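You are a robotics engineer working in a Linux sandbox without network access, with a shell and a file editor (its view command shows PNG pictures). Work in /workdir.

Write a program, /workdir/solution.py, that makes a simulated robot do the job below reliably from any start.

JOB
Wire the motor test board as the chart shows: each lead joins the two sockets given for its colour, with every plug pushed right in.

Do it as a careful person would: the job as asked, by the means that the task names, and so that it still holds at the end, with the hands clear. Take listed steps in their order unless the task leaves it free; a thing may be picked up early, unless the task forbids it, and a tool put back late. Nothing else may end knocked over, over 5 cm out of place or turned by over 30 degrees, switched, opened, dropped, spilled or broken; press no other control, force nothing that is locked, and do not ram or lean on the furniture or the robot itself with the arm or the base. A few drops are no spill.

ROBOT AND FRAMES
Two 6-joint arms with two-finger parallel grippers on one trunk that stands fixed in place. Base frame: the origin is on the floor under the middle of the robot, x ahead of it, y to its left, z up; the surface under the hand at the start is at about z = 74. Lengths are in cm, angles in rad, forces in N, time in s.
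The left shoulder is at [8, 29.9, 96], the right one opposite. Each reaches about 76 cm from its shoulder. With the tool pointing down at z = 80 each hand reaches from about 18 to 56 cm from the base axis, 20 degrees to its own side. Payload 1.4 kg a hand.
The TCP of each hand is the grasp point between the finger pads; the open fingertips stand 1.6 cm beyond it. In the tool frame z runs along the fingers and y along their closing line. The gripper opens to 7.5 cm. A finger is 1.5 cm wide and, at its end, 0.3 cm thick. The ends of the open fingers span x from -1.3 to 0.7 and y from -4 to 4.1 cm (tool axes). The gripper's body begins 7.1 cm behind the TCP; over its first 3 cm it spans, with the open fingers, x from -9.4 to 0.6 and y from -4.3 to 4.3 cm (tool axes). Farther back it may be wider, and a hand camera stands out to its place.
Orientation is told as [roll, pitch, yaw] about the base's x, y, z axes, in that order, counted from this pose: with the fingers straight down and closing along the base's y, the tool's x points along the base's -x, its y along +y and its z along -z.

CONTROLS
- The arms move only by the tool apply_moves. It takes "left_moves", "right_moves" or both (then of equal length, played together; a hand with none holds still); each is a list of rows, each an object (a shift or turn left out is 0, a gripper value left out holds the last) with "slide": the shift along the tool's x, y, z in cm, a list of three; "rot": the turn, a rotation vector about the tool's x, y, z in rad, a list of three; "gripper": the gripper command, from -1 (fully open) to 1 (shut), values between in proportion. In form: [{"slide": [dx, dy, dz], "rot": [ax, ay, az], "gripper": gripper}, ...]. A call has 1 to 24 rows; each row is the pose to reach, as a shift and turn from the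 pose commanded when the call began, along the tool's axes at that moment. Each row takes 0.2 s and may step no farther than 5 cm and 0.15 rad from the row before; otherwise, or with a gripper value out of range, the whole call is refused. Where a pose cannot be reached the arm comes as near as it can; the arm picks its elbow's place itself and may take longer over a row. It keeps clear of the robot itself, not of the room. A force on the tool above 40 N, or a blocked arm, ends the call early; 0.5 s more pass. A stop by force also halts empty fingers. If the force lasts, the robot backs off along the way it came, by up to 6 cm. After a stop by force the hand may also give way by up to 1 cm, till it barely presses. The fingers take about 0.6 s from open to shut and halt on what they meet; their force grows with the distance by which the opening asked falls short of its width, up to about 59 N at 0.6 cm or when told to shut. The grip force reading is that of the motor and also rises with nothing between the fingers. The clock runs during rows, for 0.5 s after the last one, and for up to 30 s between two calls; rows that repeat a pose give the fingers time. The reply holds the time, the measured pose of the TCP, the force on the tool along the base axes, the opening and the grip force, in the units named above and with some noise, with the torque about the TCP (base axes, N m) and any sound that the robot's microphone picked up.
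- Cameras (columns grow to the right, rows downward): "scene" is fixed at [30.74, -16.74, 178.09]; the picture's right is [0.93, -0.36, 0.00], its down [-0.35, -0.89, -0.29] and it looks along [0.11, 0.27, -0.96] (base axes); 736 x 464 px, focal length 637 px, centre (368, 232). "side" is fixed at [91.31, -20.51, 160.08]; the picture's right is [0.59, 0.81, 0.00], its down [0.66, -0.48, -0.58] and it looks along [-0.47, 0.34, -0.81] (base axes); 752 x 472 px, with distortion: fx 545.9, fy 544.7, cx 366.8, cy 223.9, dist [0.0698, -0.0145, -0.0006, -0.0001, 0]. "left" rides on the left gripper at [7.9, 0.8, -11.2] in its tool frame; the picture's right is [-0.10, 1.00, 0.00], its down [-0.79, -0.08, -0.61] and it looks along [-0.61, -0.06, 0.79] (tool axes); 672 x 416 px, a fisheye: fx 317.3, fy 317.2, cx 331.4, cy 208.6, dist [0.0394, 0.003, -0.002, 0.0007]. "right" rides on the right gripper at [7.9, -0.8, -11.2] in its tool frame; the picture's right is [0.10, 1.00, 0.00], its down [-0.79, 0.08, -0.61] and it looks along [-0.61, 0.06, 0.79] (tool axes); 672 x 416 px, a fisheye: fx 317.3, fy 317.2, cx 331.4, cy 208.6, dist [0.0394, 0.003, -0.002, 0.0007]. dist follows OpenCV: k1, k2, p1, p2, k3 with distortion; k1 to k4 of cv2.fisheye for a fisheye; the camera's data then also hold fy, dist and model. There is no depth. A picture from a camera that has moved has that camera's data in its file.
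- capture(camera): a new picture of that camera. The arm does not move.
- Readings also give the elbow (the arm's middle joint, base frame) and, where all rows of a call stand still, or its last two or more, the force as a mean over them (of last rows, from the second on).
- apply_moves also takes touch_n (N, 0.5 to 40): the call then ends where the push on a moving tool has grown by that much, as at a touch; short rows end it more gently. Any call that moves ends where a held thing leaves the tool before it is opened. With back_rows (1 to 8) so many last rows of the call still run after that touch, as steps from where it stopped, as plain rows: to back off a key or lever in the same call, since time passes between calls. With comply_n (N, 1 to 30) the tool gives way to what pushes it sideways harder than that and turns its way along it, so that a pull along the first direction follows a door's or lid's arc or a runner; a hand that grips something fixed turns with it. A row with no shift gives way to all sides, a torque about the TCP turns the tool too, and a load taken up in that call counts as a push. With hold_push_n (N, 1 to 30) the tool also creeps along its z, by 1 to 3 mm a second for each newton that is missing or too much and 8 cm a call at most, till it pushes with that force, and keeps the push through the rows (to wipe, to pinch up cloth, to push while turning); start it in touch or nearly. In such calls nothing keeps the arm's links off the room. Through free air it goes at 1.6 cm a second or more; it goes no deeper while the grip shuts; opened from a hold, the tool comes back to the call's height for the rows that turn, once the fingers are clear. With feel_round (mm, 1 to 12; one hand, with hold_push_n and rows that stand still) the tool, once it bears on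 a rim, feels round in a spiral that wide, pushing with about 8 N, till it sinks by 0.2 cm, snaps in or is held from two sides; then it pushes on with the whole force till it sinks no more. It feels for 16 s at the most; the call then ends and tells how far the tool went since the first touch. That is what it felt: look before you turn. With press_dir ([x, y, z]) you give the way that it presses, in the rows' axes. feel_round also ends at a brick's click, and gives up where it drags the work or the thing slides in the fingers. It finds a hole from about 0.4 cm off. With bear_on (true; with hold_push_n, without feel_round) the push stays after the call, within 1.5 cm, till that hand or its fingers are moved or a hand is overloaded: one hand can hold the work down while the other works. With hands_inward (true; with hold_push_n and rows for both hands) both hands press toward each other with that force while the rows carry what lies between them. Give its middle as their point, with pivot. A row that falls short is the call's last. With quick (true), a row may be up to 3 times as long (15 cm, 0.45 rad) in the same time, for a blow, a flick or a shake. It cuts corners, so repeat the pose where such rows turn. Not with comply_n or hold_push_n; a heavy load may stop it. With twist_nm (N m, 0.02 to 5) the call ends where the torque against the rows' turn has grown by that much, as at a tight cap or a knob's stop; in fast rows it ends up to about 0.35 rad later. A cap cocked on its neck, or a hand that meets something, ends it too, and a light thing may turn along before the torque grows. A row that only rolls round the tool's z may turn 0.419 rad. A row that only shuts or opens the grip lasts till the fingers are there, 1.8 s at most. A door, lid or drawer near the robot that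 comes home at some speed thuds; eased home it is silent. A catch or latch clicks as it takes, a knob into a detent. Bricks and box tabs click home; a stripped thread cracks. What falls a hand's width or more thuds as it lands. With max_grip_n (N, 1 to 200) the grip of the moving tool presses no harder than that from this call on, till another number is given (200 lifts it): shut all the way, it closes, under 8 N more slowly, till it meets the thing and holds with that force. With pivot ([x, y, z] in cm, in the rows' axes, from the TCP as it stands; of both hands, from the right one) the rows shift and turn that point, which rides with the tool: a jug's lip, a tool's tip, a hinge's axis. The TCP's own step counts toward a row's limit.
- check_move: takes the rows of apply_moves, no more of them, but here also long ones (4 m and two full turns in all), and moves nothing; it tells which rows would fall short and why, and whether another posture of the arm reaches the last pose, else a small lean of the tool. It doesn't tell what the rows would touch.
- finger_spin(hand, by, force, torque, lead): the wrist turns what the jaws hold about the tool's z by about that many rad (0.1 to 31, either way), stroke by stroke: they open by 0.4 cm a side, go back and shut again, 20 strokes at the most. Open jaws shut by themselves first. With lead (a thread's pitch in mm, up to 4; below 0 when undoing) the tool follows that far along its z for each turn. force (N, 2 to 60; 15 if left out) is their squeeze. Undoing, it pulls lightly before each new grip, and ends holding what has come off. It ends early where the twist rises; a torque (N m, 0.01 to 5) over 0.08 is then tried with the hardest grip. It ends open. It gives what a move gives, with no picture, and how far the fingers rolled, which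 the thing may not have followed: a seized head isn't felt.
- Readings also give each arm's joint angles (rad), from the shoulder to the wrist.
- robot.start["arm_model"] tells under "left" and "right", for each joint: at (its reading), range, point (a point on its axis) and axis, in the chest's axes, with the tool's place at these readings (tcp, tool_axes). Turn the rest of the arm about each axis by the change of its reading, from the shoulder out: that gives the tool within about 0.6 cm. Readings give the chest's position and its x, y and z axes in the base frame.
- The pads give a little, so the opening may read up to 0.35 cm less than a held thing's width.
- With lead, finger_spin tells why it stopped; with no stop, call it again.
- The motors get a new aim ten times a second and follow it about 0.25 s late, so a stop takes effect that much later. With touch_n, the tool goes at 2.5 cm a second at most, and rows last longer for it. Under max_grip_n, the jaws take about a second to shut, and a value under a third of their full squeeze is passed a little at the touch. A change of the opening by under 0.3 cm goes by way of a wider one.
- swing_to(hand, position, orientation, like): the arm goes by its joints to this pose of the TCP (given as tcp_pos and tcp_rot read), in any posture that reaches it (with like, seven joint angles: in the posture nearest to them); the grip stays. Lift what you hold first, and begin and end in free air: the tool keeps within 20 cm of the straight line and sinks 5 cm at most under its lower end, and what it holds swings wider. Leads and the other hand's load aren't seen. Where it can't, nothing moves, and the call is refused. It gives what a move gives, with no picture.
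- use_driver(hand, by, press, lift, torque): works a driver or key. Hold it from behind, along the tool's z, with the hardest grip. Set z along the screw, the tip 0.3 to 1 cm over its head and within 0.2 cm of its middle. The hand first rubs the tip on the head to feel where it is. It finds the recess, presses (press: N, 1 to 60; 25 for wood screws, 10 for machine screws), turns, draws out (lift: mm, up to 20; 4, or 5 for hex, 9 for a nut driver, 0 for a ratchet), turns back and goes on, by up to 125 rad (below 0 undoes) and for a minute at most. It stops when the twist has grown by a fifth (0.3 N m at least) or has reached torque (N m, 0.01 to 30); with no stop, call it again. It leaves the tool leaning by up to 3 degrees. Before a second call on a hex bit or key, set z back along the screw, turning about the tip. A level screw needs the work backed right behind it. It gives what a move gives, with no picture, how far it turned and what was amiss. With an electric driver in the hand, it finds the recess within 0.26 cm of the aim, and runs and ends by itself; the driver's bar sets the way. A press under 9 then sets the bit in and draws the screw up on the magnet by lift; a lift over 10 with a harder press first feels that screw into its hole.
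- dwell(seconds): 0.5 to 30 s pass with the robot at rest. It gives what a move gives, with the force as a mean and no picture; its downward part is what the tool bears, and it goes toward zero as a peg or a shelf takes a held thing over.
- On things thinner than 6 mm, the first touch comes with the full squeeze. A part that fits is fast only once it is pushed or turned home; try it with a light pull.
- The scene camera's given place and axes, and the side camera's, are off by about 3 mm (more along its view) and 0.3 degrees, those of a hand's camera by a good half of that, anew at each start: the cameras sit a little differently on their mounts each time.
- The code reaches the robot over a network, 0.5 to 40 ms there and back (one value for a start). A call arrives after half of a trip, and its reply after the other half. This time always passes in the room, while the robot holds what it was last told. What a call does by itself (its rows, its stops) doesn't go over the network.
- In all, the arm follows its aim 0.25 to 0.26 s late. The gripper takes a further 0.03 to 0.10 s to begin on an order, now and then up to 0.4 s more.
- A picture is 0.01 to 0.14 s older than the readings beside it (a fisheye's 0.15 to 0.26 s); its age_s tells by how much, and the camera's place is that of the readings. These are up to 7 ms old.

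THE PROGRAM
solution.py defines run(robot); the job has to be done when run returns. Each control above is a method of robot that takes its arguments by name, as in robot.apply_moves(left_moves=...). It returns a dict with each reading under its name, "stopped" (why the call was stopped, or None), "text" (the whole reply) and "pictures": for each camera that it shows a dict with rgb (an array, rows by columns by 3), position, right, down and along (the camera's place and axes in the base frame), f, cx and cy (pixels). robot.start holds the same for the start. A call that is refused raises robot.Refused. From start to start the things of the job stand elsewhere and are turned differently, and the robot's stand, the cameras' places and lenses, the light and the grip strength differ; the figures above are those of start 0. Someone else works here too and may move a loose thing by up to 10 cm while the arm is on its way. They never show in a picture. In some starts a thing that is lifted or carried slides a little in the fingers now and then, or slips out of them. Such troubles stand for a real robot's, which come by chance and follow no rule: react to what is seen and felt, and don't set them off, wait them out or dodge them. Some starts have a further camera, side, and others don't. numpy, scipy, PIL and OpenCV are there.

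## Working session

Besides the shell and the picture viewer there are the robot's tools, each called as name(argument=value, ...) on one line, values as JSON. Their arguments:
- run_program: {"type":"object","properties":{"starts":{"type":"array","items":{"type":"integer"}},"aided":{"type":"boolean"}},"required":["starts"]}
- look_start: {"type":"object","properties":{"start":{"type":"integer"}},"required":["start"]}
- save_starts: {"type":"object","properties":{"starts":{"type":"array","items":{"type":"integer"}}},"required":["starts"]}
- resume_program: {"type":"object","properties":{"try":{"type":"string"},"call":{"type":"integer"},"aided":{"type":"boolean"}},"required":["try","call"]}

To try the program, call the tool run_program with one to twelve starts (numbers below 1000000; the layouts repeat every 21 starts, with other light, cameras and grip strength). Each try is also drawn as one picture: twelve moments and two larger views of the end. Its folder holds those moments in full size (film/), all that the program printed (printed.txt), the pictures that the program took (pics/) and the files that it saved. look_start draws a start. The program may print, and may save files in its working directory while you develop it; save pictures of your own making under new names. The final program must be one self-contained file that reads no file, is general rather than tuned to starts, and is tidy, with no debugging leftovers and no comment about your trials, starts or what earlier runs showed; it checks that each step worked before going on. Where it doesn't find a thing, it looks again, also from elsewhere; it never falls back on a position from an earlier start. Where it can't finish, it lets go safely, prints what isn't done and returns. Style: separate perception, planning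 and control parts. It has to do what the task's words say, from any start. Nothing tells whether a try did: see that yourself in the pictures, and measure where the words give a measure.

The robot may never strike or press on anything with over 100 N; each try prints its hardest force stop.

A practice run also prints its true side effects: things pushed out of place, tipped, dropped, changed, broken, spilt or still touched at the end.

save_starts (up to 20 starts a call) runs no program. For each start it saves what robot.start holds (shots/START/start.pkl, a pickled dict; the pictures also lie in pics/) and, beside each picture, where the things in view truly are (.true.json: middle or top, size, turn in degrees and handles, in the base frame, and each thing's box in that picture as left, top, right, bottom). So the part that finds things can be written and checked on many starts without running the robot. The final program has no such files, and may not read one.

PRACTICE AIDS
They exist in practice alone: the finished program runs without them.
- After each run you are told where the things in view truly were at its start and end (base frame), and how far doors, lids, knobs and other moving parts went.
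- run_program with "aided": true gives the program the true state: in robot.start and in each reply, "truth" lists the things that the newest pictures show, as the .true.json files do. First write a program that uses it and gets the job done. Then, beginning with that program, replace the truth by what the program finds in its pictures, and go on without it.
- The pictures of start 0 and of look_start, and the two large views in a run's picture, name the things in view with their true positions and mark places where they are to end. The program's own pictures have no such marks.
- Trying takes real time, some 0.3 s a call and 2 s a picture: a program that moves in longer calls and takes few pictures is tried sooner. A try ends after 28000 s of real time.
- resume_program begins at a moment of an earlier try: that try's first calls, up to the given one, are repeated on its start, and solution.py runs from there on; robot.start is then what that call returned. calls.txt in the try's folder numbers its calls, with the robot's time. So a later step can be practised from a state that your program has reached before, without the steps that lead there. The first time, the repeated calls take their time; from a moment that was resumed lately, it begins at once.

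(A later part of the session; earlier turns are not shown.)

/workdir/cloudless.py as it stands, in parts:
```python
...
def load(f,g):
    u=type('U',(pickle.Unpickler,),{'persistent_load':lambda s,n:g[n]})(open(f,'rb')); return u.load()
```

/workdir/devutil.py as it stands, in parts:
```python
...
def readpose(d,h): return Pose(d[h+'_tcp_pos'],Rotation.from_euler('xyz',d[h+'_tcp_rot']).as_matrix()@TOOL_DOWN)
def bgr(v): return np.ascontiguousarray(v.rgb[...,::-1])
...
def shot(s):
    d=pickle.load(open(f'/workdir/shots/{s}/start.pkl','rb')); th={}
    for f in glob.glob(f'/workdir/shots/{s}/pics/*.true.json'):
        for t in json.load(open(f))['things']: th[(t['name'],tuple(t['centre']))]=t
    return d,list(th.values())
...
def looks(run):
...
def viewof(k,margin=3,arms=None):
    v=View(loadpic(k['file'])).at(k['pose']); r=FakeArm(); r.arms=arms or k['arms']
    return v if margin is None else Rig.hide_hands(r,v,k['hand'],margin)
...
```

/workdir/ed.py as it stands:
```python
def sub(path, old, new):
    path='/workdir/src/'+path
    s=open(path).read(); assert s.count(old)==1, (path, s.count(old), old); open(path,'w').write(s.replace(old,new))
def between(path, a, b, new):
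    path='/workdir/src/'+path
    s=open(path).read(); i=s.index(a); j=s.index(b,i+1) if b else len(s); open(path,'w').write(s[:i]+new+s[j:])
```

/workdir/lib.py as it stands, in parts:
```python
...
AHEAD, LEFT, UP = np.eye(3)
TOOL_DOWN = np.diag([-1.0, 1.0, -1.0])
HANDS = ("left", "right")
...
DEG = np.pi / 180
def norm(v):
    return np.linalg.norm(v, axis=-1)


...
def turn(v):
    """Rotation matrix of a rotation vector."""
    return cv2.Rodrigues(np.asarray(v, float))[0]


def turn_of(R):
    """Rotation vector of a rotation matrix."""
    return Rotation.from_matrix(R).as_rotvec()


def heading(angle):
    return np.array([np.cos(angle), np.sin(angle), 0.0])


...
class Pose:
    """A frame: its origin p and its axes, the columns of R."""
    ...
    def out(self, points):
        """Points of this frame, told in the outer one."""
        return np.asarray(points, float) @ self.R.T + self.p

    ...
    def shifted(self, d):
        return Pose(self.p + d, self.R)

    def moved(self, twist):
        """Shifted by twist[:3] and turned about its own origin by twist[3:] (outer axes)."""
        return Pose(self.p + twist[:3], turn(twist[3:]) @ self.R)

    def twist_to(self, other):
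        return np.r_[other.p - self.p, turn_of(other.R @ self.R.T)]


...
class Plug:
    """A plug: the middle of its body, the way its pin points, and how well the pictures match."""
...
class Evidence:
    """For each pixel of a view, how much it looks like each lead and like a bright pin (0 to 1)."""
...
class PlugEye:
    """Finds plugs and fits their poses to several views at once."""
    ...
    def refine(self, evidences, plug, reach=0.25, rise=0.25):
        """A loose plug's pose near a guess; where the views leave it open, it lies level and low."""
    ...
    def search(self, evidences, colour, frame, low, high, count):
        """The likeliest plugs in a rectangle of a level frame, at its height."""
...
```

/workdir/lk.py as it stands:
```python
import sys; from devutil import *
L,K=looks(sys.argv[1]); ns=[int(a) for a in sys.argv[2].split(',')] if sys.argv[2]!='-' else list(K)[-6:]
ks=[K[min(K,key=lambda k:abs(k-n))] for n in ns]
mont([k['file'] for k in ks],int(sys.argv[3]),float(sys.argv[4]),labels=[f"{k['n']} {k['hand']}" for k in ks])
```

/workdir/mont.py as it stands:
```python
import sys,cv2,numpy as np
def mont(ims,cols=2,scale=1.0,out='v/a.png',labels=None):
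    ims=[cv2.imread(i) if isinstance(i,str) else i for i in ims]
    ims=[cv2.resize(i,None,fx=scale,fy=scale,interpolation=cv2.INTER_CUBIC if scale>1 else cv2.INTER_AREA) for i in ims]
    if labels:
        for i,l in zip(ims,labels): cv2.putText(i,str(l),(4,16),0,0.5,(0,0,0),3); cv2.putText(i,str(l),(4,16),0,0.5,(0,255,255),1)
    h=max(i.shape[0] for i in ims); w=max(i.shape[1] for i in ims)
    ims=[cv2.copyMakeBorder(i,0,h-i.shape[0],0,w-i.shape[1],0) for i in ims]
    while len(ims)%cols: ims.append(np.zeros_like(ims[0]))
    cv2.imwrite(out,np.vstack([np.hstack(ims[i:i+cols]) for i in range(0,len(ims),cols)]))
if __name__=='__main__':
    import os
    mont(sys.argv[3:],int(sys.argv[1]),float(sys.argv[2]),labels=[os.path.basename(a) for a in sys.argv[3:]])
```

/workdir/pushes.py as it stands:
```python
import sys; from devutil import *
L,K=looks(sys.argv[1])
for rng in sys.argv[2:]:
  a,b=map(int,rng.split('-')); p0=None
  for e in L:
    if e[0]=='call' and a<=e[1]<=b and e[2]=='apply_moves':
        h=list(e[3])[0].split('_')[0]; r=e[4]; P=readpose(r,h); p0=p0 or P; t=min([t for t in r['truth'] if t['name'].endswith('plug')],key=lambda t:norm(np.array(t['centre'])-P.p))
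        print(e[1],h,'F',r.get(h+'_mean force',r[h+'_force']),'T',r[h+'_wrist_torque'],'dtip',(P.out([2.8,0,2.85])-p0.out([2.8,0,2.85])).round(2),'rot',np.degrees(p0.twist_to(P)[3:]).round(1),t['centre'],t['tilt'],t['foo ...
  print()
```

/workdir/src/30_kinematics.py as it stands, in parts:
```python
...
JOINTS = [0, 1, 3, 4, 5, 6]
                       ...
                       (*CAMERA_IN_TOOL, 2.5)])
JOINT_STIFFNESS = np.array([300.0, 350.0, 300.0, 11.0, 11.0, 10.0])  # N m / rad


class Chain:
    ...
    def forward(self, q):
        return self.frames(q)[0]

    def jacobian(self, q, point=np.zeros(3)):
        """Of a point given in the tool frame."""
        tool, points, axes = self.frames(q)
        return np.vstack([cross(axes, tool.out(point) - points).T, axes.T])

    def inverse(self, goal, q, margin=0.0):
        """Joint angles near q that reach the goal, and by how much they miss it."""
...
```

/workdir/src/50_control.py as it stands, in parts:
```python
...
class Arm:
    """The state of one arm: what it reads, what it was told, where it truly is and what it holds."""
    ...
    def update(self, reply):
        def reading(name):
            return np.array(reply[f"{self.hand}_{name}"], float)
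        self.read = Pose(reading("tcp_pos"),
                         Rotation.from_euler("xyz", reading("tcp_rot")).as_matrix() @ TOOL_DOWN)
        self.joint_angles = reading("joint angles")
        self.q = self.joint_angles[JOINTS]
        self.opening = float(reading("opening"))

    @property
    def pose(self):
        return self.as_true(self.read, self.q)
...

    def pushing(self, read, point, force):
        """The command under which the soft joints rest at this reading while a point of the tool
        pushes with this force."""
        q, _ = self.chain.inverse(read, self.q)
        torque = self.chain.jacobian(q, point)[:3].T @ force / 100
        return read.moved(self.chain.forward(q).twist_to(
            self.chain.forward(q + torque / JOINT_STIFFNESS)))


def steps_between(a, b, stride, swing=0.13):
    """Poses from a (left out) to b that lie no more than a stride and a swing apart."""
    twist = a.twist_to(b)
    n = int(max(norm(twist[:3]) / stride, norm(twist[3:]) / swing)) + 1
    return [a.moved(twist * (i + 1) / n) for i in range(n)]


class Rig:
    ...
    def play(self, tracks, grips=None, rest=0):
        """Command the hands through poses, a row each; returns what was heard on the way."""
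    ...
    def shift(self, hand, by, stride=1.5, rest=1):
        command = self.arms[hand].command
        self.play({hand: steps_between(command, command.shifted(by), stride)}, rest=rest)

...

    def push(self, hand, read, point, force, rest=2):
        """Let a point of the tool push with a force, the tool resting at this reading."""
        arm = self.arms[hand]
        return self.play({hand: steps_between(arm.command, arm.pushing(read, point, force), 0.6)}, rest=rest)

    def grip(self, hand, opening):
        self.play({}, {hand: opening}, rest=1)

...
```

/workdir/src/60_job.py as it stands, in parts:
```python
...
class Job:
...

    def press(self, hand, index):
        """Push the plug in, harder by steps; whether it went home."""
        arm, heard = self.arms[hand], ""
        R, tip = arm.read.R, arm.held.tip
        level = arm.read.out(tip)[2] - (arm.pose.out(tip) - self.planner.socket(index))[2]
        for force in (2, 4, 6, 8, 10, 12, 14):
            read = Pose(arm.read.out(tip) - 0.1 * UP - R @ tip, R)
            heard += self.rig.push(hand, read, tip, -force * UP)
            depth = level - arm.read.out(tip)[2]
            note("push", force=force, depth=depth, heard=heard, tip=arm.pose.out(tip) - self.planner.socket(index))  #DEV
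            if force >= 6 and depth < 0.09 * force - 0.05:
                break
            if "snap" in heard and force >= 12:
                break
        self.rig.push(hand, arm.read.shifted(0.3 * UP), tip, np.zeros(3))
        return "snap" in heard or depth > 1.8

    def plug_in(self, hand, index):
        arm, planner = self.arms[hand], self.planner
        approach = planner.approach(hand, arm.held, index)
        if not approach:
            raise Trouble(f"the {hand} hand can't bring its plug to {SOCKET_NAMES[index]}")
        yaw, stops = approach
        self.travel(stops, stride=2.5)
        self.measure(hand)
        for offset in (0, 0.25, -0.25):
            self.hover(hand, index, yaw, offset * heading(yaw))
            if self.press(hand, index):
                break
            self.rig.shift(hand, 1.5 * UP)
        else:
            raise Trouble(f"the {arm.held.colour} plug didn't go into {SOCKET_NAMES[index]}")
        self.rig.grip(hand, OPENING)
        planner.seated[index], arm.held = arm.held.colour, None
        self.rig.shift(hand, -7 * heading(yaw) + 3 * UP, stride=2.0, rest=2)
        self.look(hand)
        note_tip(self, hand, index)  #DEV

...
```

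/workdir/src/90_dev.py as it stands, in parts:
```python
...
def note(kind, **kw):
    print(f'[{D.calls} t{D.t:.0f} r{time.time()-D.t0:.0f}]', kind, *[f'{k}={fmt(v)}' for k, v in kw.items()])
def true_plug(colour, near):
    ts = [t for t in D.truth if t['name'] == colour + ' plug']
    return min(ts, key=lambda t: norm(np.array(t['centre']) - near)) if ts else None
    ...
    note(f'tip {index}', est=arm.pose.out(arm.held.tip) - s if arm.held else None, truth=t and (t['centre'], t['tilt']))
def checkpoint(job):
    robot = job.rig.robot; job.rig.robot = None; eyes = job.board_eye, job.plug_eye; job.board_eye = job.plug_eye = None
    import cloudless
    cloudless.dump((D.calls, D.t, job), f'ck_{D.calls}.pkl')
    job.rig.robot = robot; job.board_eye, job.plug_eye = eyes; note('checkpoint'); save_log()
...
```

```bash
cd /workdir; grep -l "feel_round" -r old parts dev.py devbot.py runs/*/printed.txt runs/*/calls.txt 2>/dev/null; for r in 005 006 007 008 009 010 011 012 013; do echo == $r; grep -i -E "feel|spiral|snap|hold_push" runs/${r}_start0/printed.txt | cut -c1-260 | head -6; done; python3 pushes.py 016 36-57 69-79 124-134 151-160
```

```text
== 005
== 006
== 007
== 008
== 009
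== 010
== 011
10 apply_moves dt 1.8 t 45.5  ['heard: snap']
== 012
== 013
36 left F [0.3, 0.2, 0.3] T [-0.02, 0.04, -0.01] dtip [0. 0. 0.] rot [0. 0. 0.] [54.6, 9.6, 81.0] 1 [78.3, 83.7]  59.0
37 left F [-1.16, 0.66, 2.34] T [-0.04, -0.02, -0.01] dtip [-0.26  0.25 -0.31] rot [ 0.3  0.7 -0. ] [54.3, 9.7, 80.7] 1 [78.0, 83.4]  59.3
38 left F [-1.22, 0.12, 6.33] T [0.01, -0.01, -0.03] dtip [-0.36  0.24 -0.46] rot [ 0.1  0.1 -0.1] [54.3, 9.7, 80.7] 1 [78.0, 83.4]  58.9
39 left F [-0.42, -0.29, 8.87] T [0.01, -0.04, 0.02] dtip [-0.38  0.25 -0.55] rot [ 0.1 -0.1 -0.1] [54.3, 9.7, 80.7] 0 [78.0, 83.4]  58.7
40 left F [-0.22, 0.14, -1.15] T [-0.04, -0.06, 0.04] dtip [-0.34  0.42 -0.23] rot [ 0.  -0.2  0.1] [54.1, 9.8, 80.7] 1 [78.0, 83.4]  59.1
41 left F [-0.1, -0.4, -0.5] T [-0.02, -0.03, 0.01] dtip [-0.57  0.35  1.1 ] rot [0.2 0.  0.1] [54.0, 9.9, 82.0] 1 [79.3, 84.7]  59.0
42 left F [-1.28, 0.79, -0.05] T [-0.03, -0.03, -0.02] dtip [ 0.32 -0.1   1.96] rot [ 0.1 -0.  -0.1] [54.8, 9.3, 82.9] 1 [80.2, 85.6]  59.0
44 left F [0.5, -1.1, -0.3] T [0.03, 0.0, 0.04] dtip [0.31 0.1  0.53] rot [-0.2  0.2 -0.1] [54.8, 9.4, 81.5] 1 [78.8, 84.2]  59.1
45 left F [-0.5, -0.1, -0.4] T [0.0, 0.03, 0.01] dtip [ 0.17 -0.    0.49] rot [-0.2  0.3 -0.2] [54.7, 9.5, 81.4] 1 [78.7, 84.1]  58.9
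47 left F [-0.3, 0.6, 1.7] T [0.01, 0.07, -0.01] dtip [ 0.14 -0.09  0.02] rot [-0.2  0.4 -0.3] [54.7, 9.5, 81.0] 1 [78.3, 83.7]  58.9
48 left F [-0.34, 0.47, 1.55] T [0.0, -0.04, 0.04] dtip [-0.11  0.08 -0.4 ] rot [ 0.1  1.2 -0.4] [54.5, 9.5, 80.6] 2 [77.9, 83.3]  59.3
49 left F [2.17, -1.04, 2.53] T [-0.05, -0.06, 0.01] dtip [-0.19  0.   -0.55] rot [-0.3  0.7 -0.6] [54.5, 9.4, 80.5] 1 [77.8, 83.2]  59.2
50 left F [3.96, -0.78, 3.37] T [-0.02, -0.18, 0.01] dtip [-0.28 -0.13 -0.68] rot [-0.8  0.5 -0.5] [54.5, 9.4, 80.5] 1 [77.7, 83.2]  58.7
51 left F [4.24, 0.06, 4.97] T [-0.03, -0.2, -0.02] dtip [-0.36 -0.13 -1.09] rot [-0.6  0.6 -0.6] [54.5, 9.4, 80.2] 1 [77.5, 82.9]  58.8
52 left F [7.15, -0.77, 3.76] T [-0.05, -0.31, -0.03] dtip [-0.47 -0.14 -1.45] rot [-0.4  0.9 -0.6] [54.5, 9.4, 79.9] 1 [77.2, 82.6]  59.3
53 left F [7.85, -0.61, 6.39] T [-0.03, -0.35, -0.05] dtip [-0.53 -0.11 -1.75] rot [-0.8  0.6 -0.6] [54.5, 9.4, 79.7] 1 [77.0, 82.4]  58.9
54 left F [6.38, -0.81, 9.44] T [-0.02, -0.37, -0.02] dtip [-0.73 -0.03 -2.22] rot [-0.2  1.1 -0.5] [54.5, 9.4, 79.4] 1 [76.7, 82.1]  59.2
55 left F [7.61, -0.37, -5.31] T [0.01, -0.2, 0.01] dtip [-0.16 -0.26 -1.48] rot [-1.4 -0.7 -0.2] [54.5, 9.5, 79.4] 1 [76.7, 82.2]  58.6
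56 left F [2.46, -0.29, -1.72] T [-0.05, -0.05, 0.01] dtip [-0.7  -0.05 -1.87] rot [-0.6  0.5 -0.4] [54.5, 9.4, 79.4] 1 [76.7, 82.2]  0.0
57 left F [1.15, -0.4, -1.14] T [-0.03, 0.0, 0.0] dtip [-7.82 -0.07  1.13] rot [-0.3  1.1 -0.7] [54.5, 9.4, 79.4] 1 [76.7, 82.2]  0.0

69 right F [-1.2, 0.1, 0.8] T [-0.03, 0.0, -0.02] dtip [0. 0. 0.] rot [0. 0. 0.] [54.6, -5.7, 80.9] 2 [78.2, 83.7]  58.4
70 right F [0.85, 1.01, 0.79] T [-0.06, -0.03, -0.02] dtip [-0.18 -0.07 -0.37] rot [-0.2  0.8  0.3] [54.5, -5.7, 80.6] 2 [77.9, 83.3]  59.3
71 right F [1.81, 0.74, 3.52] T [-0.03, -0.09, 0.01] dtip [-0.28  0.13 -0.61] rot [0.3 0.3 0.4] [54.5, -5.7, 80.5] 2 [77.8, 83.2]  59.1
72 right F [4.66, 0.43, 3.59] T [0.0, -0.19, 0.03] dtip [-0.39  0.33 -0.83] rot [0.6 0.3 0.4] [54.5, -5.7, 80.3] 2 [77.6, 83.1]  58.4
73 right F [5.71, 0.09, 4.12] T [0.05, -0.31, -0.04] dtip [-0.52  0.33 -1.18] rot [ 0.3  0.5 -0.1] [54.5, -5.6, 80.1] 2 [77.4, 82.8]  58.7
74 right F [7.86, 0.83, 3.67] T [0.06, -0.34, 0.0] dtip [-0.63  0.33 -1.58] rot [0.5 0.6 0.3] [54.5, -5.7, 79.8] 2 [77.1, 82.5]  59.0
75 right F [6.94, 0.59, 8.07] T [0.04, -0.33, 0.06] dtip [-0.65  0.34 -1.86] rot [0.8 0.4 0.2] [54.5, -5.7, 79.6] 2 [76.9, 82.4]  59.2
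76 right F [5.58, 0.34, 10.96] T [0.01, -0.35, 0.03] dtip [-0.81  0.26 -2.22] rot [0.3 0.7 0. ] [54.5, -5.7, 79.5] 1 [76.8, 82.2]  59.3
77 right F [-0.44, -1.67, 1.12] T [0.02, -0.07, -0.03] dtip [-0.23  0.35 -1.48] rot [ 0.7 -0.4 -0.5] [54.5, -5.6, 79.5] 2 [76.8, 82.2]  59.0
78 right F [-0.8, -0.94, 0.86] T [0.04, -0.06, 0.02] dtip [-0.55  0.25 -1.72] rot [ 0.2  0.2 -0.2] [54.5, -5.6, 79.5] 1 [76.8, 82.2]  0.1
79 right F [1.41, 1.1, -1.41] T [0.0, -0.02, 0.01] dtip [-7.69  0.16  1.05] rot [0.4 0.6 0.3] [54.5, -5.6, 79.5] 1 [76.8, 82.2]  0.1

124 left F [-1.3, 0.1, -0.3] T [-0.02, -0.01, 0.04] dtip [0. 0. 0.] rot [0. 0. 0.] [54.8, 28.6, 80.9] 0 [78.2, 83.6]  59.0
125 left F [2.33, 0.37, 0.24] T [-0.01, -0.03, -0.01] dtip [-0.34 -0.1  -0.44] rot [ 0.1  0.7 -0.2] [54.5, 28.6, 80.5] 1 [77.7, 83.2]  59.3
126 left F [1.46, 0.08, 2.86] T [0.01, -0.08, 0.0] dtip [-0.39 -0.08 -0.75] rot [ 0.1  0.5 -0.2] [54.5, 28.6, 80.2] 0 [77.5, 82.9]  58.4
127 left F [3.37, 0.38, 3.05] T [0.02, -0.21, -0.01] dtip [-0.44 -0.06 -1.  ] rot [ 0.2  0.5 -0.1] [54.5, 28.6, 80.0] 0 [77.3, 82.7]  58.7
128 left F [6.06, 0.52, 3.4] T [0.02, -0.25, -0.05] dtip [-0.55 -0.05 -1.27] rot [ 0.2  0.4 -0.1] [54.5, 28.6, 79.9] 0 [77.2, 82.6]  59.3
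129 left F [6.85, 0.43, 5.36] T [0.02, -0.29, 0.0] dtip [-0.71 -0.05 -1.6 ] rot [0.2 0.3 0. ] [54.5, 28.6, 79.7] 1 [77.0, 82.4]  59.0
130 left F [4.77, -0.29, 9.1] T [0.03, -0.27, -0.02] dtip [-0.94  0.04 -1.98] rot [0.3 0.7 0.1] [54.5, 28.6, 79.6] 1 [76.9, 82.3]  59.0
131 left F [7.8, 0.41, 9.7] T [-0.02, -0.32, -0.03] dtip [-1.04 -0.03 -2.28] rot [0.4 0.2 0.2] [54.4, 28.6, 79.4] 2 [76.6, 82.1]  58.7
132 left F [13.91, -0.49, -9.37] T [0.02, -0.15, 0.01] dtip [-0.41  0.01 -1.45] rot [ 0.1 -1.5  0. ] [54.4, 28.6, 79.4] 3 [76.7, 82.1]  59.0
133 left F [3.75, 0.24, -2.64] T [0.0, -0.03, 0.0] dtip [-0.8  -0.05 -1.79] rot [ 0.2 -0.6  0.1] [54.5, 28.6, 79.4] 1 [76.7, 82.1]  0.1
134 left F [0.9, 0.23, -1.01] T [0.0, -0.05, -0.03] dtip [-8.02 -0.04  1.01] rot [ 0.3 -0.1 -0.1] [54.5, 28.6, 79.4] 1 [76.7, 82.1]  0.0

151 right F [2.5, 3.7, -0.9] T [0.0, 0.03, -0.02] dtip [0. 0. 0.] rot [0. 0. 0.] [54.6, 13.6, 80.9] 0 [78.2, 83.6]  59.4
152 right F [3.13, 3.93, 0.26] T [-0.01, -0.05, 0.01] dtip [-0.2  -0.09 -0.44] rot [-0.1  0.3  0.3] [54.4, 13.6, 80.6] 0 [77.8, 83.3]  59.3
153 right F [-0.19, -1.55, 2.62] T [0.05, -0.13, 0.0] dtip [-0.28  0.09 -0.84] rot [0.3 0.5 0.4] [54.5, 13.6, 80.3] 0 [77.6, 83.0]  59.1
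154 right F [0.34, -2.07, 4.27] T [0.08, -0.1, 0.05] dtip [-0.43  0.21 -1.48] rot [0.2 0.8 0.4] [54.5, 13.6, 79.8] 1 [77.0, 82.5]  59.0
155 right F [-0.61, -1.74, 8.53] T [0.07, -0.13, -0.01] dtip [-0.5   0.24 -1.83] rot [0.1 0.6 0.4] [54.5, 13.6, 79.6] 0 [76.9, 82.3]  59.1
156 right F [2.71, 0.55, 8.48] T [-0.01, -0.21, 0.0] dtip [-0.66  0.19 -2.37] rot [0.2 0.9 0.4] [54.5, 13.6, 79.2] 1 [76.4, 81.9] snap 58.5
157 right F [0.34, -0.75, 13.95] T [-0.08, -0.14, 0.0] dtip [-0.69  0.18 -2.62] rot [0.1 0.3 0.5] [54.5, 13.6, 79.1] 1 [76.4, 81.8]  59.2
158 right F [-0.33, -0.54, 1.25] T [0.0, 0.05, 0.01] dtip [-0.29  0.18 -1.89] rot [ 0.6 -0.5 -0.1] [54.5, 13.6, 79.1] 1 [76.4, 81.8]  59.0
159 right F [0.38, 0.35, 0.25] T [-0.02, 0.01, -0.05] dtip [-0.51  0.09 -2.2 ] rot [ 0.2 -0.   0.2] [54.5, 13.6, 79.1] 1 [76.4, 81.8]  0.2
160 right F [1.43, 3.21, -1.07] T [-0.01, 0.01, -0.04] dtip [-7.74  0.28  0.35] rot [-0.   0.4  0.6] [54.5, 13.6, 79.1] 1 [76.4, 81.8]  0.0
```

```bash
cd /workdir; cat > /tmp/st2.py <<'E'
import sys; sys.path.insert(0,'/workdir')
from devutil import *
import re
run=sys.argv[1]; L,K=looks(run); d,_=shot(int(re.search(r'start(\d+)',glob.glob(f'runs/{run}*')[0]).group(1))); arms={h:Arm(h,d) for h in HANDS}; cmd={}; R={h:[] for h in HANDS}
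for e in L:
    if e[0]!='call': continue
    if e[2]=='swing_to': cmd[e[3]['hand']]=Pose(e[3]['position'],Rotation.from_euler('xyz',e[3]['orientation']).as_matrix()@TOOL_DOWN)
    if e[2]=='apply_moves':
        for h in HANDS:
            if h+'_moves' in e[3]:
                row=e[3][h+'_moves'][-1]; cmd[h]=cmd[h]*Pose(row['slide'],turn(row['rot'])); r=e[4]; P=readpose(r,h); q=np.array(r[h+'_joint angles'])[JOINTS]; ch=arms[h].chain
                qr,_=ch.inverse(P,q); qc,_=ch.inverse(cmd[h],q); J=ch.jacobian(q); F=np.array(r.get(h+'_mean force',r[h+'_force'])); T=np.array(r[h+'_wrist_torque'])
                R[h].append(np.r_[e[1],qc-qr,-(J[:3].T@F/100+J[3:].T@T),P.twist_to(cmd[h]),F,qr])
for h in HANDS:
    A=np.array(R[h])
    for a in A:
        if 36<=a[0]<=57 or 124<=a[0]<=134 or 151<=a[0]<=160: print(h,int(a[0]),(a[1:7]*1000).round(1),a[7:13].round(2),a[13:16].round(2),a[19:22],(a[22:28]*1000).round(0))
E
python3 /tmp/st2.py 016; python3 - <<'E'
import pickle
L=pickle.load(open('/workdir/runs/016_start0/log.pkl','rb'))
e=[e for e in L if e[0]=='call' and e[1]==156][0]; print({k:v for k,v in e[4].items() if k!='truth'})
E
```

```text
left 36 [-0.1  1.3 -5.   1.5  0.   0.8] [ 0.15  0.15  0.13  0.05 -0.02 -0.  ] [ 0.12 -0.07  0.08] [0.3 0.2 0.3] [ 519.  654. 1974. -436. 2012.  331.]
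left 37 [ 2.7  5.7 -2.8 21.6 -3.   0.6] [ 0.07  1.    0.34  0.19 -0.12 -0.  ] [-0.37 -0.   -0.54] [-1.16  0.66  2.34] [ 516.  654. 1979. -430. 2008.  330.]
left 38 [ -0.8   6.4   2.6  61.5 -12.3  -1. ] [-0.22  2.96  1.7   0.85 -0.17  0.02] [-1.13  0.47 -1.4 ] [-1.22  0.12  6.33] [ 517.  656. 1995. -458. 2009.  329.]
left 39 [ -0.5   9.5   3.7  97.8 -19.8   0.7] [-0.2   4.36  2.88  1.44 -0.27 -0.03] [-1.82  0.7  -2.15] [-0.42 -0.29  8.87] [ 518.  658. 2001. -469. 2012.  328.]
left 40 [ 3.4  1.3 -2.6  2.6  0.2 -0.2] [ 0.06 -0.53 -0.4  -0.16 -0.01 -0.05] [-0.04 -0.17 -0.02] [-0.22  0.14 -1.15] [ 515.  648. 2002. -462. 2011.  328.]
left 41 [-1.   0.9 -7.5  3.2 -3.  -2.1] [-0.2  -0.19 -0.1  -0.03  0.08 -0.04] [ 0.18 -0.09  0.15] [-0.1 -0.4 -0.5] [ 519.  606. 2000. -414. 2015.  330.]
left 42 [ -4.   -1.4   0.7  -1.6 -10.2  -1.1] [ 0.09 -0.17 -0.49 -0.22 -0.05  0.02] [0.06 0.02 0.04] [-1.28  0.79 -0.05] [ 517.  610. 1947. -368. 2010.  326.]
left 44 [ 1.  -0.6  1.2 -3.8 -4.1 -1.3] [-0.39 -0.03  0.22  0.1   0.12 -0.04] [-0.01 -0.12  0.04] [ 0.5 -1.1 -0.3] [ 510.  644. 1960. -412. 2000.  329.]
left 45 [ 0.1 -0.6 -0.1 -3.7 -3.9 -0.7] [-0.14 -0.28 -0.3  -0.16  0.05 -0.01] [ 0.05 -0.1   0.08] [-0.5 -0.1 -0.4] [ 514.  643. 1962. -411. 2002.  330.]
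left 47 [ 0.4  1.2  0.9 -7.9 -1.4 -0.2] [ 0.22  0.7   0.31  0.12 -0.12  0.04] [ 0.06 -0.08  0.03] [-0.3  0.6  1.7] [ 515.  656. 1962. -422. 2001.  330.]
left 48 [ 2.   1.5  1.9 17.9 -1.6 -0.5] [ 0.19  0.73  0.37  0.19 -0.16 -0.  ] [-0.4   0.08 -0.43] [-0.34  0.47  1.55] [ 513.  660. 1963. -412. 1996.  330.]
left 49 [ 0.3  6.1  5.7 57.3 -6.2 -1.7] [-0.04  1.69  1.77  0.9  -0.   -0.1 ] [-1.17  0.54 -1.4 ] [ 2.17 -1.04  2.53] [ 514.  662. 1978. -442. 1994.  331.]
left 50 [ 1.  10.8  0.9 98.8 -9.2 -7. ] [ 0.46  2.41  2.65  1.37 -0.19 -0.06] [-1.76  0.81 -2.11] [ 3.96 -0.78  3.37] [ 516.  664. 1987. -456. 1993.  337.]
left 51 [  3.8   6.3   4.3 132.9 -13.4  -3.7] [ 0.89  3.21  3.14  1.62 -0.36 -0.02] [-2.45  0.95 -2.49] [4.24 0.06 4.97] [ 517.  674. 1987. -463. 1994.  336.]
left 52 [  3.   11.1  10.6 152.7 -20.7  -5. ] [ 1.08  3.18  3.91  2.03 -0.32 -0.07] [-3.1   1.25 -3.17] [ 7.15 -0.77  3.76] [ 519.  683. 1987. -466. 1995.  337.]
left 53 [  5.6  15.8   7.1 193.8 -23.3  -6.1] [ 1.28  4.6   4.98  2.57 -0.47 -0.04] [-3.83  1.48 -3.84] [ 7.85 -0.61  6.39] [ 518.  689. 1998. -489. 1993.  339.]
left 54 [  3.1  15.8  15.6 209.3 -35.   -4.8] [ 0.91  5.94  5.53  2.87 -0.52 -0.06] [-4.44  1.76 -4.25] [ 6.38 -0.81  9.44] [ 520.  699. 1995. -485. 1998.  337.]
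left 55 [ 1.3 -2.5 -7.5 45.9 -3.  -6.3] [ 1.42 -1.4   0.88  0.4  -0.13 -0.  ] [-0.44  0.15 -0.4 ] [ 7.61 -0.37 -5.31] [ 519.  692. 2002. -521. 2001.  343.]
left 56 [ -0.4   0.6 -12.1  24.2  -1.8  -2.8] [ 0.38 -0.41  0.34  0.17  0.01 -0.06] [ 0.02 -0.01 -0.04] [ 2.46 -0.29 -1.72] [ 521.  689. 2007. -500. 2000.  340.]
left 57 [-1.3  3.9 -5.2  3.8  2.3  0.5] [ 0.08 -0.31  0.09  0.04  0.07 -0.04] [ 0.1   0.04 -0.05] [ 1.15 -0.4  -1.14] [ 621.  442. 2262. -466. 2075.  404.]
left 124 [-1.9  0.1 -0.8 -7.3  3.2 -3.3] [ 0.07 -0.32 -0.57 -0.25 -0.04 -0.03] [0.15 0.15 0.16] [-1.3  0.1 -0.3] [  32.  546. 2251. -687. 1591.   56.]
left 125 [-2.6  1.  -2.1 28.9 -0.5  0.5] [ 0.2   0.49  0.97  0.45 -0.06  0.01] [-0.41  0.13 -0.49] [2.33 0.37 0.24] [  35.  551. 2255. -685. 1592.   55.]
left 126 [ 0.7  1.1  9.3 61.1  2.1  1.9] [ 0.06  1.61  1.53  0.84 -0.03  0.01] [-1.41  0.04 -1.41] [1.46 0.08 2.86] [  34.  561. 2262. -706. 1592.   54.]
left 127 [-0.3  5.7 11.9 93.5  0.   1.8] [ 0.22  2.12  2.43  1.31 -0.09  0.03] [-2.17  0.08 -2.23] [3.37 0.38 3.05] [  35.  569. 2265. -716. 1594.   53.]
left 128 [ -0.9   8.7  10.5 132.6  -1.4   0.4] [ 0.29  2.75  3.6   1.85 -0.09  0.06] [-2.89  0.12 -2.94] [6.06 0.52 3.4 ] [  35.  577. 2271. -731. 1595.   54.]
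left 129 [ -2.3   9.8   8.2 175.5  -4.3  -1.9] [ 0.31  3.82  4.54  2.37 -0.12  0.02] [-3.63  0.17 -3.58] [6.85 0.43 5.36] [  36.  586. 2280. -751. 1598.   55.]
left 130 [ -0.2  13.7  13.6 198.6  -3.6  -0.5] [-0.09  5.16  4.86  2.7   0.02  0.01] [-4.42  0.1  -4.18] [ 4.77 -0.29  9.1 ] [  34.  593. 2284. -756. 1597.   54.]
left 131 [ -6.4  13.9  13.4 246.7 -11.1  -3.6] [ 0.28  6.    6.23  3.35 -0.08 -0.  ] [-5.37  0.3  -4.88] [7.8  0.41 9.7 ] [  38.  605. 2296. -789. 1603.   55.]
left 132 [ 4.7 -3.2  1.4 32.4  8.8  0.2] [-0.02 -1.89  2.54  0.56  0.01 -0.  ] [-0.52 -0.06 -0.5 ] [13.91 -0.49 -9.37] [  33.  597. 2295. -810. 1594.   55.]
left 133 [ 1.9 -2.1 -1.  16.4  4.7 -0.9] [ 0.17 -0.55  0.66  0.14 -0.06  0.01] [-0.19  0.   -0.18] [ 3.75  0.24 -2.64] [  36.  596. 2298. -794. 1598.   56.]
left 134 [ 2.4 -3.  -4.1 12.4  6.8  1.7] [ 0.08 -0.21  0.09  0.01 -0.02  0.03] [0.   0.01 0.01] [ 0.9   0.23 -1.01] [  45.  319. 2598. -809. 1604.   58.]
right 151 [ 2.1  6.8 -8.1  4.6  1.3  0.1] [-0.6   0.01  0.72  0.58  0.44 -0.17] [-0.07  0.11 -0.17] [ 2.5  3.7 -0.9] [ 916. 1142.  988.  135. 2350.  531.]
right 152 [ -0.1   8.2 -17.2  38.   -7.    1. ] [-0.46  0.86  1.36  0.88  0.34 -0.16] [-0.23 -0.15 -0.42] [3.13 3.93 0.26] [ 916. 1139. 1009.  121. 2344.  531.]
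right 153 [  0.7   1.3  10.3  48.1 -14.   -3.6] [ 0.64  1.54  0.76  0.25 -0.42  0.02] [-0.78 -0.65 -1.18] [-0.19 -1.55  2.62] [ 917. 1148. 1005.  118. 2339.  537.]
right 154 [  1.3   1.9  13.4  70.4 -24.4  -6.4] [ 1.06  2.54  1.35  0.46 -0.57  0.04] [-1.17 -0.89 -1.67] [ 0.34 -2.07  4.27] [ 920. 1163.  997.  119. 2339.  543.]
right 155 [  2.4  12.5  10.1  99.3 -40.1  -1.6] [ 0.54  5.1   2.85  0.99 -0.81  0.01] [-1.69 -1.09 -2.64] [-0.61 -1.74  8.53] [ 922. 1168. 1003.  105. 2344.  541.]
right 156 [  3.4  17.3   7.1 123.5 -48.6  -5.9] [ 0.95  5.63  3.78  1.6  -0.75 -0.01] [-2.09 -1.33 -3.14] [2.71 0.55 8.48] [ 922. 1173. 1012.   98. 2340.  547.]
right 157 [  2.3  24.2   5.5 162.4 -68.3   5.8] [ 0.5   8.48  5.04  1.83 -1.14  0.1 ] [-2.66 -1.71 -4.07] [ 0.34 -0.75 13.95] [ 925. 1174. 1029.   68. 2347.  537.]
right 158 [ 2.9  0.6  5.6  8.  -8.8 -1.1] [ 0.09  0.64  0.27  0.04 -0.11  0.03] [-0.35  0.03 -0.41] [-0.33 -0.54  1.25] [ 923. 1167. 1024.   66. 2356.  538.]
right 159 [ 2.1  0.8 -0.7  4.7 -4.2 -0.7] [ 0.06  0.21  0.2   0.09 -0.03 -0.02] [-0.16  0.1  -0.11] [0.38 0.35 0.25] [ 923. 1167. 1030.   70. 2352.  537.]
right 160 [-1.1 -8.3  3.2  3.1  1.6  0.3] [-0.58 -0.17  0.59  0.44  0.38 -0.15] [ 0.04 -0.09  0.33] [ 1.43  3.21 -1.07] [1036.  959. 1312.   81. 2426.  644.]
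{'stopped': None, 'time': 202.8, 'left_tcp_pos': [41.99, 26.55, 93.17], 'left_tcp_rot': [-0.066, -0.728, -1.54], 'left_force': [-1.1, -1.0, 0.4], 'left_mean force': [-0.73, -0.42, 0.14], 'left_wrist_torque': [0.01, -0.01, -0.04], 'left_opening': 2.5, 'left_gripper_force': 0.0, 'left_joint angles': [-0.117, 0.445, 0.0, 1.527, 1.333, 0.855, -1.742], 'left_elbow': [19.34, 31.67, 119.79], 'right_tcp_pos': [52.09, 14.39, 80.47], 'right_tcp_rot': [0.012, -1.082, 0.002], 'right_force': [2.3, 0.3, 8.6], 'right_mean force': [2.71, 0.55, 8.48], 'right_wrist_torque': [-0.01, -0.21, 0.0], 'right_opening': 1.09, 'right_gripper_force': 58.5, 'right_joint angles': [0.922, 1.173, 0.0, 1.012, 0.098, 2.339, 0.546], 'right_elbow': [21.77, -9.26, 106.51], "right joints allow a turn about the tool's z of": [1.396, -0.698], 'chest position': [-0.01, -0.01, 95.98], 'chest axes': [[1.0, 0.0, 0.0001], [0.0, 1.0, 0.0], [-0.0001, 0.0, 1.0]], 'heard': 'snap'}
```

```bash
cd /workdir; cat > /tmp/e1.py <<'E'
import sys; sys.path.insert(0,'/workdir')
from ed import *
sub('30_kinematics.py','''JOINT_STIFFNESS = np.array([300.0, 350.0, 300.0, 11.0, 11.0, 10.0])  # N m / rad
''','''# How far each joint gives, in rad / N m: in all, and without its motor reading it.
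JOINT_GIVE = 1 / np.array([330.0, 400.0, 380.0, 11.3, 11.3, 10.0])
UNREAD_GIVE = np.array([0, 0, 0, 1, 1, 1]) / 72.0
''')
sub('50_control.py','''        self.opening = float(reading("opening"))
''','''        self.opening = float(reading("opening"))
        self.force = reading("mean force" if f"{self.hand}_mean force" in reply else "force")
        self.torque = reading("wrist_torque")
''')
between('50_control.py','    def pushing(self','def steps_between','''    def felt_at(self, point):
        """The force on a point under the TCP. The torque tells its sideways part a second time."""
        x, y, z = self.read.R @ point / 100
        down = self.force[2]
        return (self.force + ((self.torque[1] + x * down) / z, (y * down - self.torque[0]) / z, down)) / 2

    def pose_bearing(self, point):
        """The tool's true pose while a force on a point of it bends the wrist."""
        J = self.chain.jacobian(self.q, point)
        return self.pose.moved(self.chain.jacobian(self.q) @ (UNREAD_GIVE * (self.felt_at(point) @ J[:3]) / 100))

    def pressing_on(self, point, twist, force):
        """The command under which a point of the tool goes on by a twist and pushes harder by a force."""
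        J = self.chain.jacobian(self.q, point)
        q, _ = self.chain.inverse(self.command, self.q)
        step = np.linalg.solve(J, twist) + JOINT_GIVE * (force @ J[:3]) / 100
        return self.command.moved(self.chain.forward(q).twist_to(self.chain.forward(q + step)))


''')
between('50_control.py','    def push(self','    def grip(','''    def push(self, hand, point, twist, force):
        """Let a point of the tool go on by a twist and push harder by a force."""
        arm = self.arms[hand]
        return self.play({hand: steps_between(arm.command, arm.pressing_on(point, twist, force), 0.7)}, rest=2)

    def ease(self, hand, point):
        """Take the load off a point of the tool that is held fast."""
        arm = self.arms[hand]
        for share in (0.75, 0.7, 0.6):
            load = arm.felt_at(point) - UP
            if norm(load) < 2.5:
                break
            self.push(hand, point, np.zeros(6), share * load)

    def stir(self, hand, radius):
        """Move the tool round in a level spiral that widens to a radius, and back."""
        command, turns = self.arms[hand].command, np.arange(1, 22) / 7
        return self.play({hand: [command.shifted(radius * min(t / 2, 1) * heading(2 * np.pi * t)) for t in turns]
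                          + [command]}, rest=2)

''')
between('60_job.py','    def press(self','    def plug_in(','''    def press(self, hand, index):
        """Push the plug in by steps, upright and free of side load; whether it snapped home."""
        arm, heard, stirred = self.arms[hand], "", False
        upright, tip, socket = arm.pose.R, arm.held.tip, self.planner.socket(index)
        self.rig.shift(hand, -0.55 * UP, stride=0.3, rest=2)
        for _ in range(20):
            felt, pose = arm.felt_at(tip), arm.pose_bearing(tip)
            depth = (socket - pose.out(tip))[2]
            note_push(self, hand, index, felt, pose, upright, heard)  #DEV
            if felt[2] > (11.5 if "snap" in heard else 19):
                break
            if felt[2] > 2.5 and depth < 0.3 and not stirred:
                heard, stirred = heard + self.rig.stir(hand, 0.45), True
            elif felt[2] > 7 and depth < 0.45:
                break
            else:
                heard += self.rig.push(hand, tip, np.r_[-0.2 * UP, 0.5 * turn_of(upright @ pose.R.T)],
                                       0.7 * np.clip(felt, -4, 4) * (1, 1, 0) - (0.7 + 0.08 * felt[2]) * UP)
        self.rig.ease(hand, tip)
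        note_push(self, hand, index, arm.felt_at(tip), arm.pose_bearing(tip), upright, heard)  #DEV
        return "snap" in heard

''')
sub('90_dev.py','def checkpoint(job):','''def note_push(job, hand, index, felt, pose, upright, heard):
    arm = job.arms[hand]; s = job.planner.socket(index); t = true_plug(arm.held.colour, s)
    note('push', F=arm.force.round(1), felt=felt.round(1), tip=pose.out(arm.held.tip) - s, rot=np.degrees(turn_of(pose.R @ upright.T)).round(1), heard=heard, truth=t and (t['centre'], t['tilt']))
def checkpoint(job):''')
E
python3 /tmp/e1.py; python3 build.py; python3 lk.py 016 166,168,163,164 2 1
```

```text
1480 lines
```

View /workdir/v/a.png

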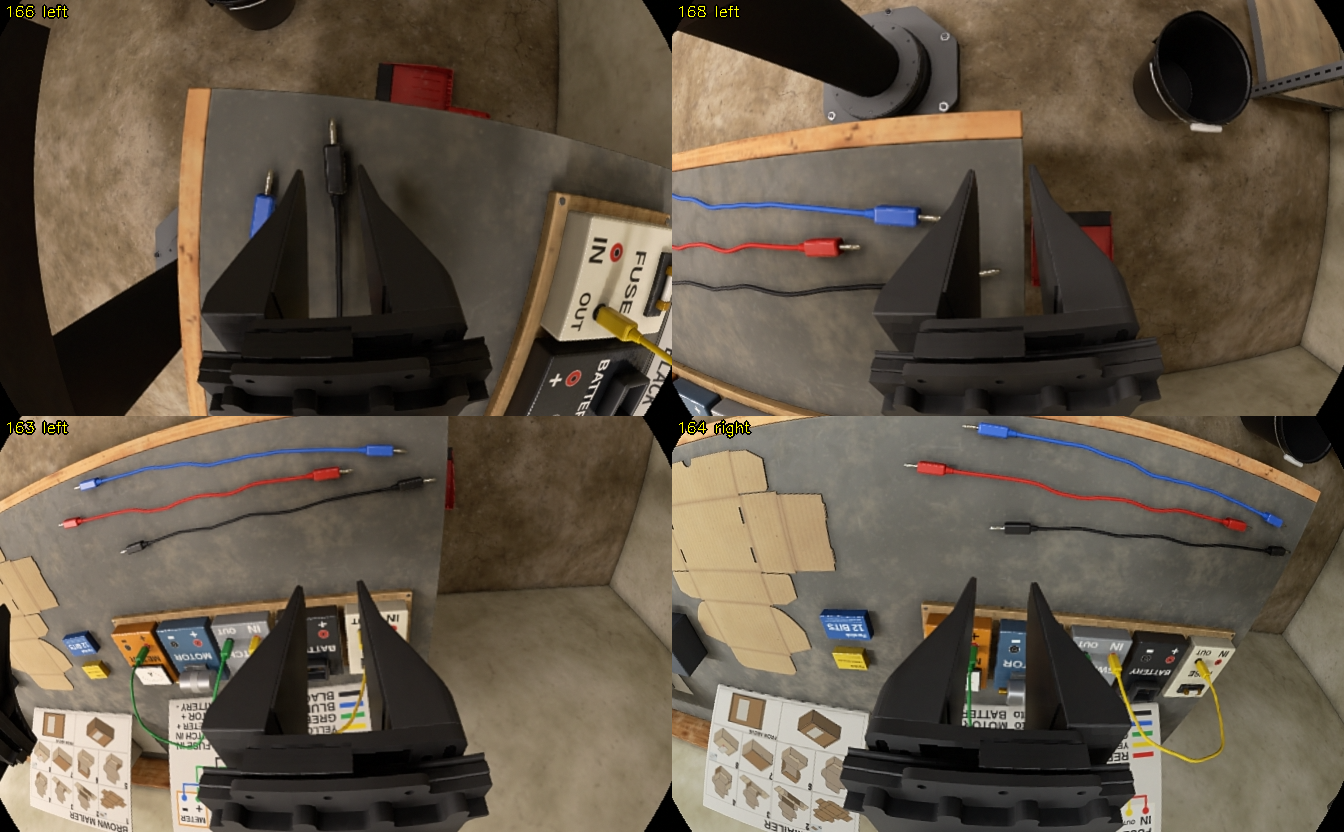

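```bash
cd /workdir; cat > /tmp/b1.py <<'E'
import sys; sys.path.insert(0,'/workdir')
from devutil import *
L,K=looks('016'); ims=[]
for n,dist in ((166,19),(163,40)):
    v=viewof(K[n]); e=Evidence(v,dist)
    for m in ('black','pin'):
        im=np.dstack([e.maps[m]*255]*3).astype(np.uint8); im[v.hidden,0]=120; ims.append(im)
v=viewof(K[166]); e=Evidence(v,19); P=PlugEye()
p=P.refine([e],Plug('black',np.array([36,35.1,74.6]),heading(101*DEG))); print(p,p.parts)
c=bgr(v)[90:260,270:400]; ims.append(cv2.resize((255*(c/255)**.6).astype(np.uint8),None,fx=2.4,fy=2.4,interpolation=cv2.INTER_CUBIC))
mont(ims,2,1)
E
python3 /tmp/b1.py; cat mont.py
```

```text
Plug(colour='black', centre=array([35.918, 35.203, 74.886]), axis=array([-0.21 ,  0.978, -0.019]), score=0.24848603799939156) [0.609 0.092 0.425 0.342 0.593 0.407]
import sys,cv2,numpy as np
def mont(ims,cols=2,scale=1.0,out='v/a.png',labels=None):
    ims=[cv2.imread(i) if isinstance(i,str) else i for i in ims]
    ims=[cv2.resize(i,None,fx=scale,fy=scale,interpolation=cv2.INTER_CUBIC if scale>1 else cv2.INTER_AREA) for i in ims]
    if labels:
        for i,l in zip(ims,labels): cv2.putText(i,str(l),(4,16),0,0.5,(0,0,0),3); cv2.putText(i,str(l),(4,16),0,0.5,(0,255,255),1)
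    h=max(i.shape[0] for i in ims); w=max(i.shape[1] for i in ims)
    ims=[cv2.copyMakeBorder(i,0,h-i.shape[0],0,w-i.shape[1],0) for i in ims]
    while len(ims)%cols: ims.append(np.zeros_like(ims[0]))
    cv2.imwrite(out,np.vstack([np.hstack(ims[i:i+cols]) for i in range(0,len(ims),cols)]))
if __name__=='__main__':
    import os
    mont(sys.argv[3:],int(sys.argv[1]),float(sys.argv[2]),labels=[os.path.basename(a) for a in sys.argv[3:]])
```

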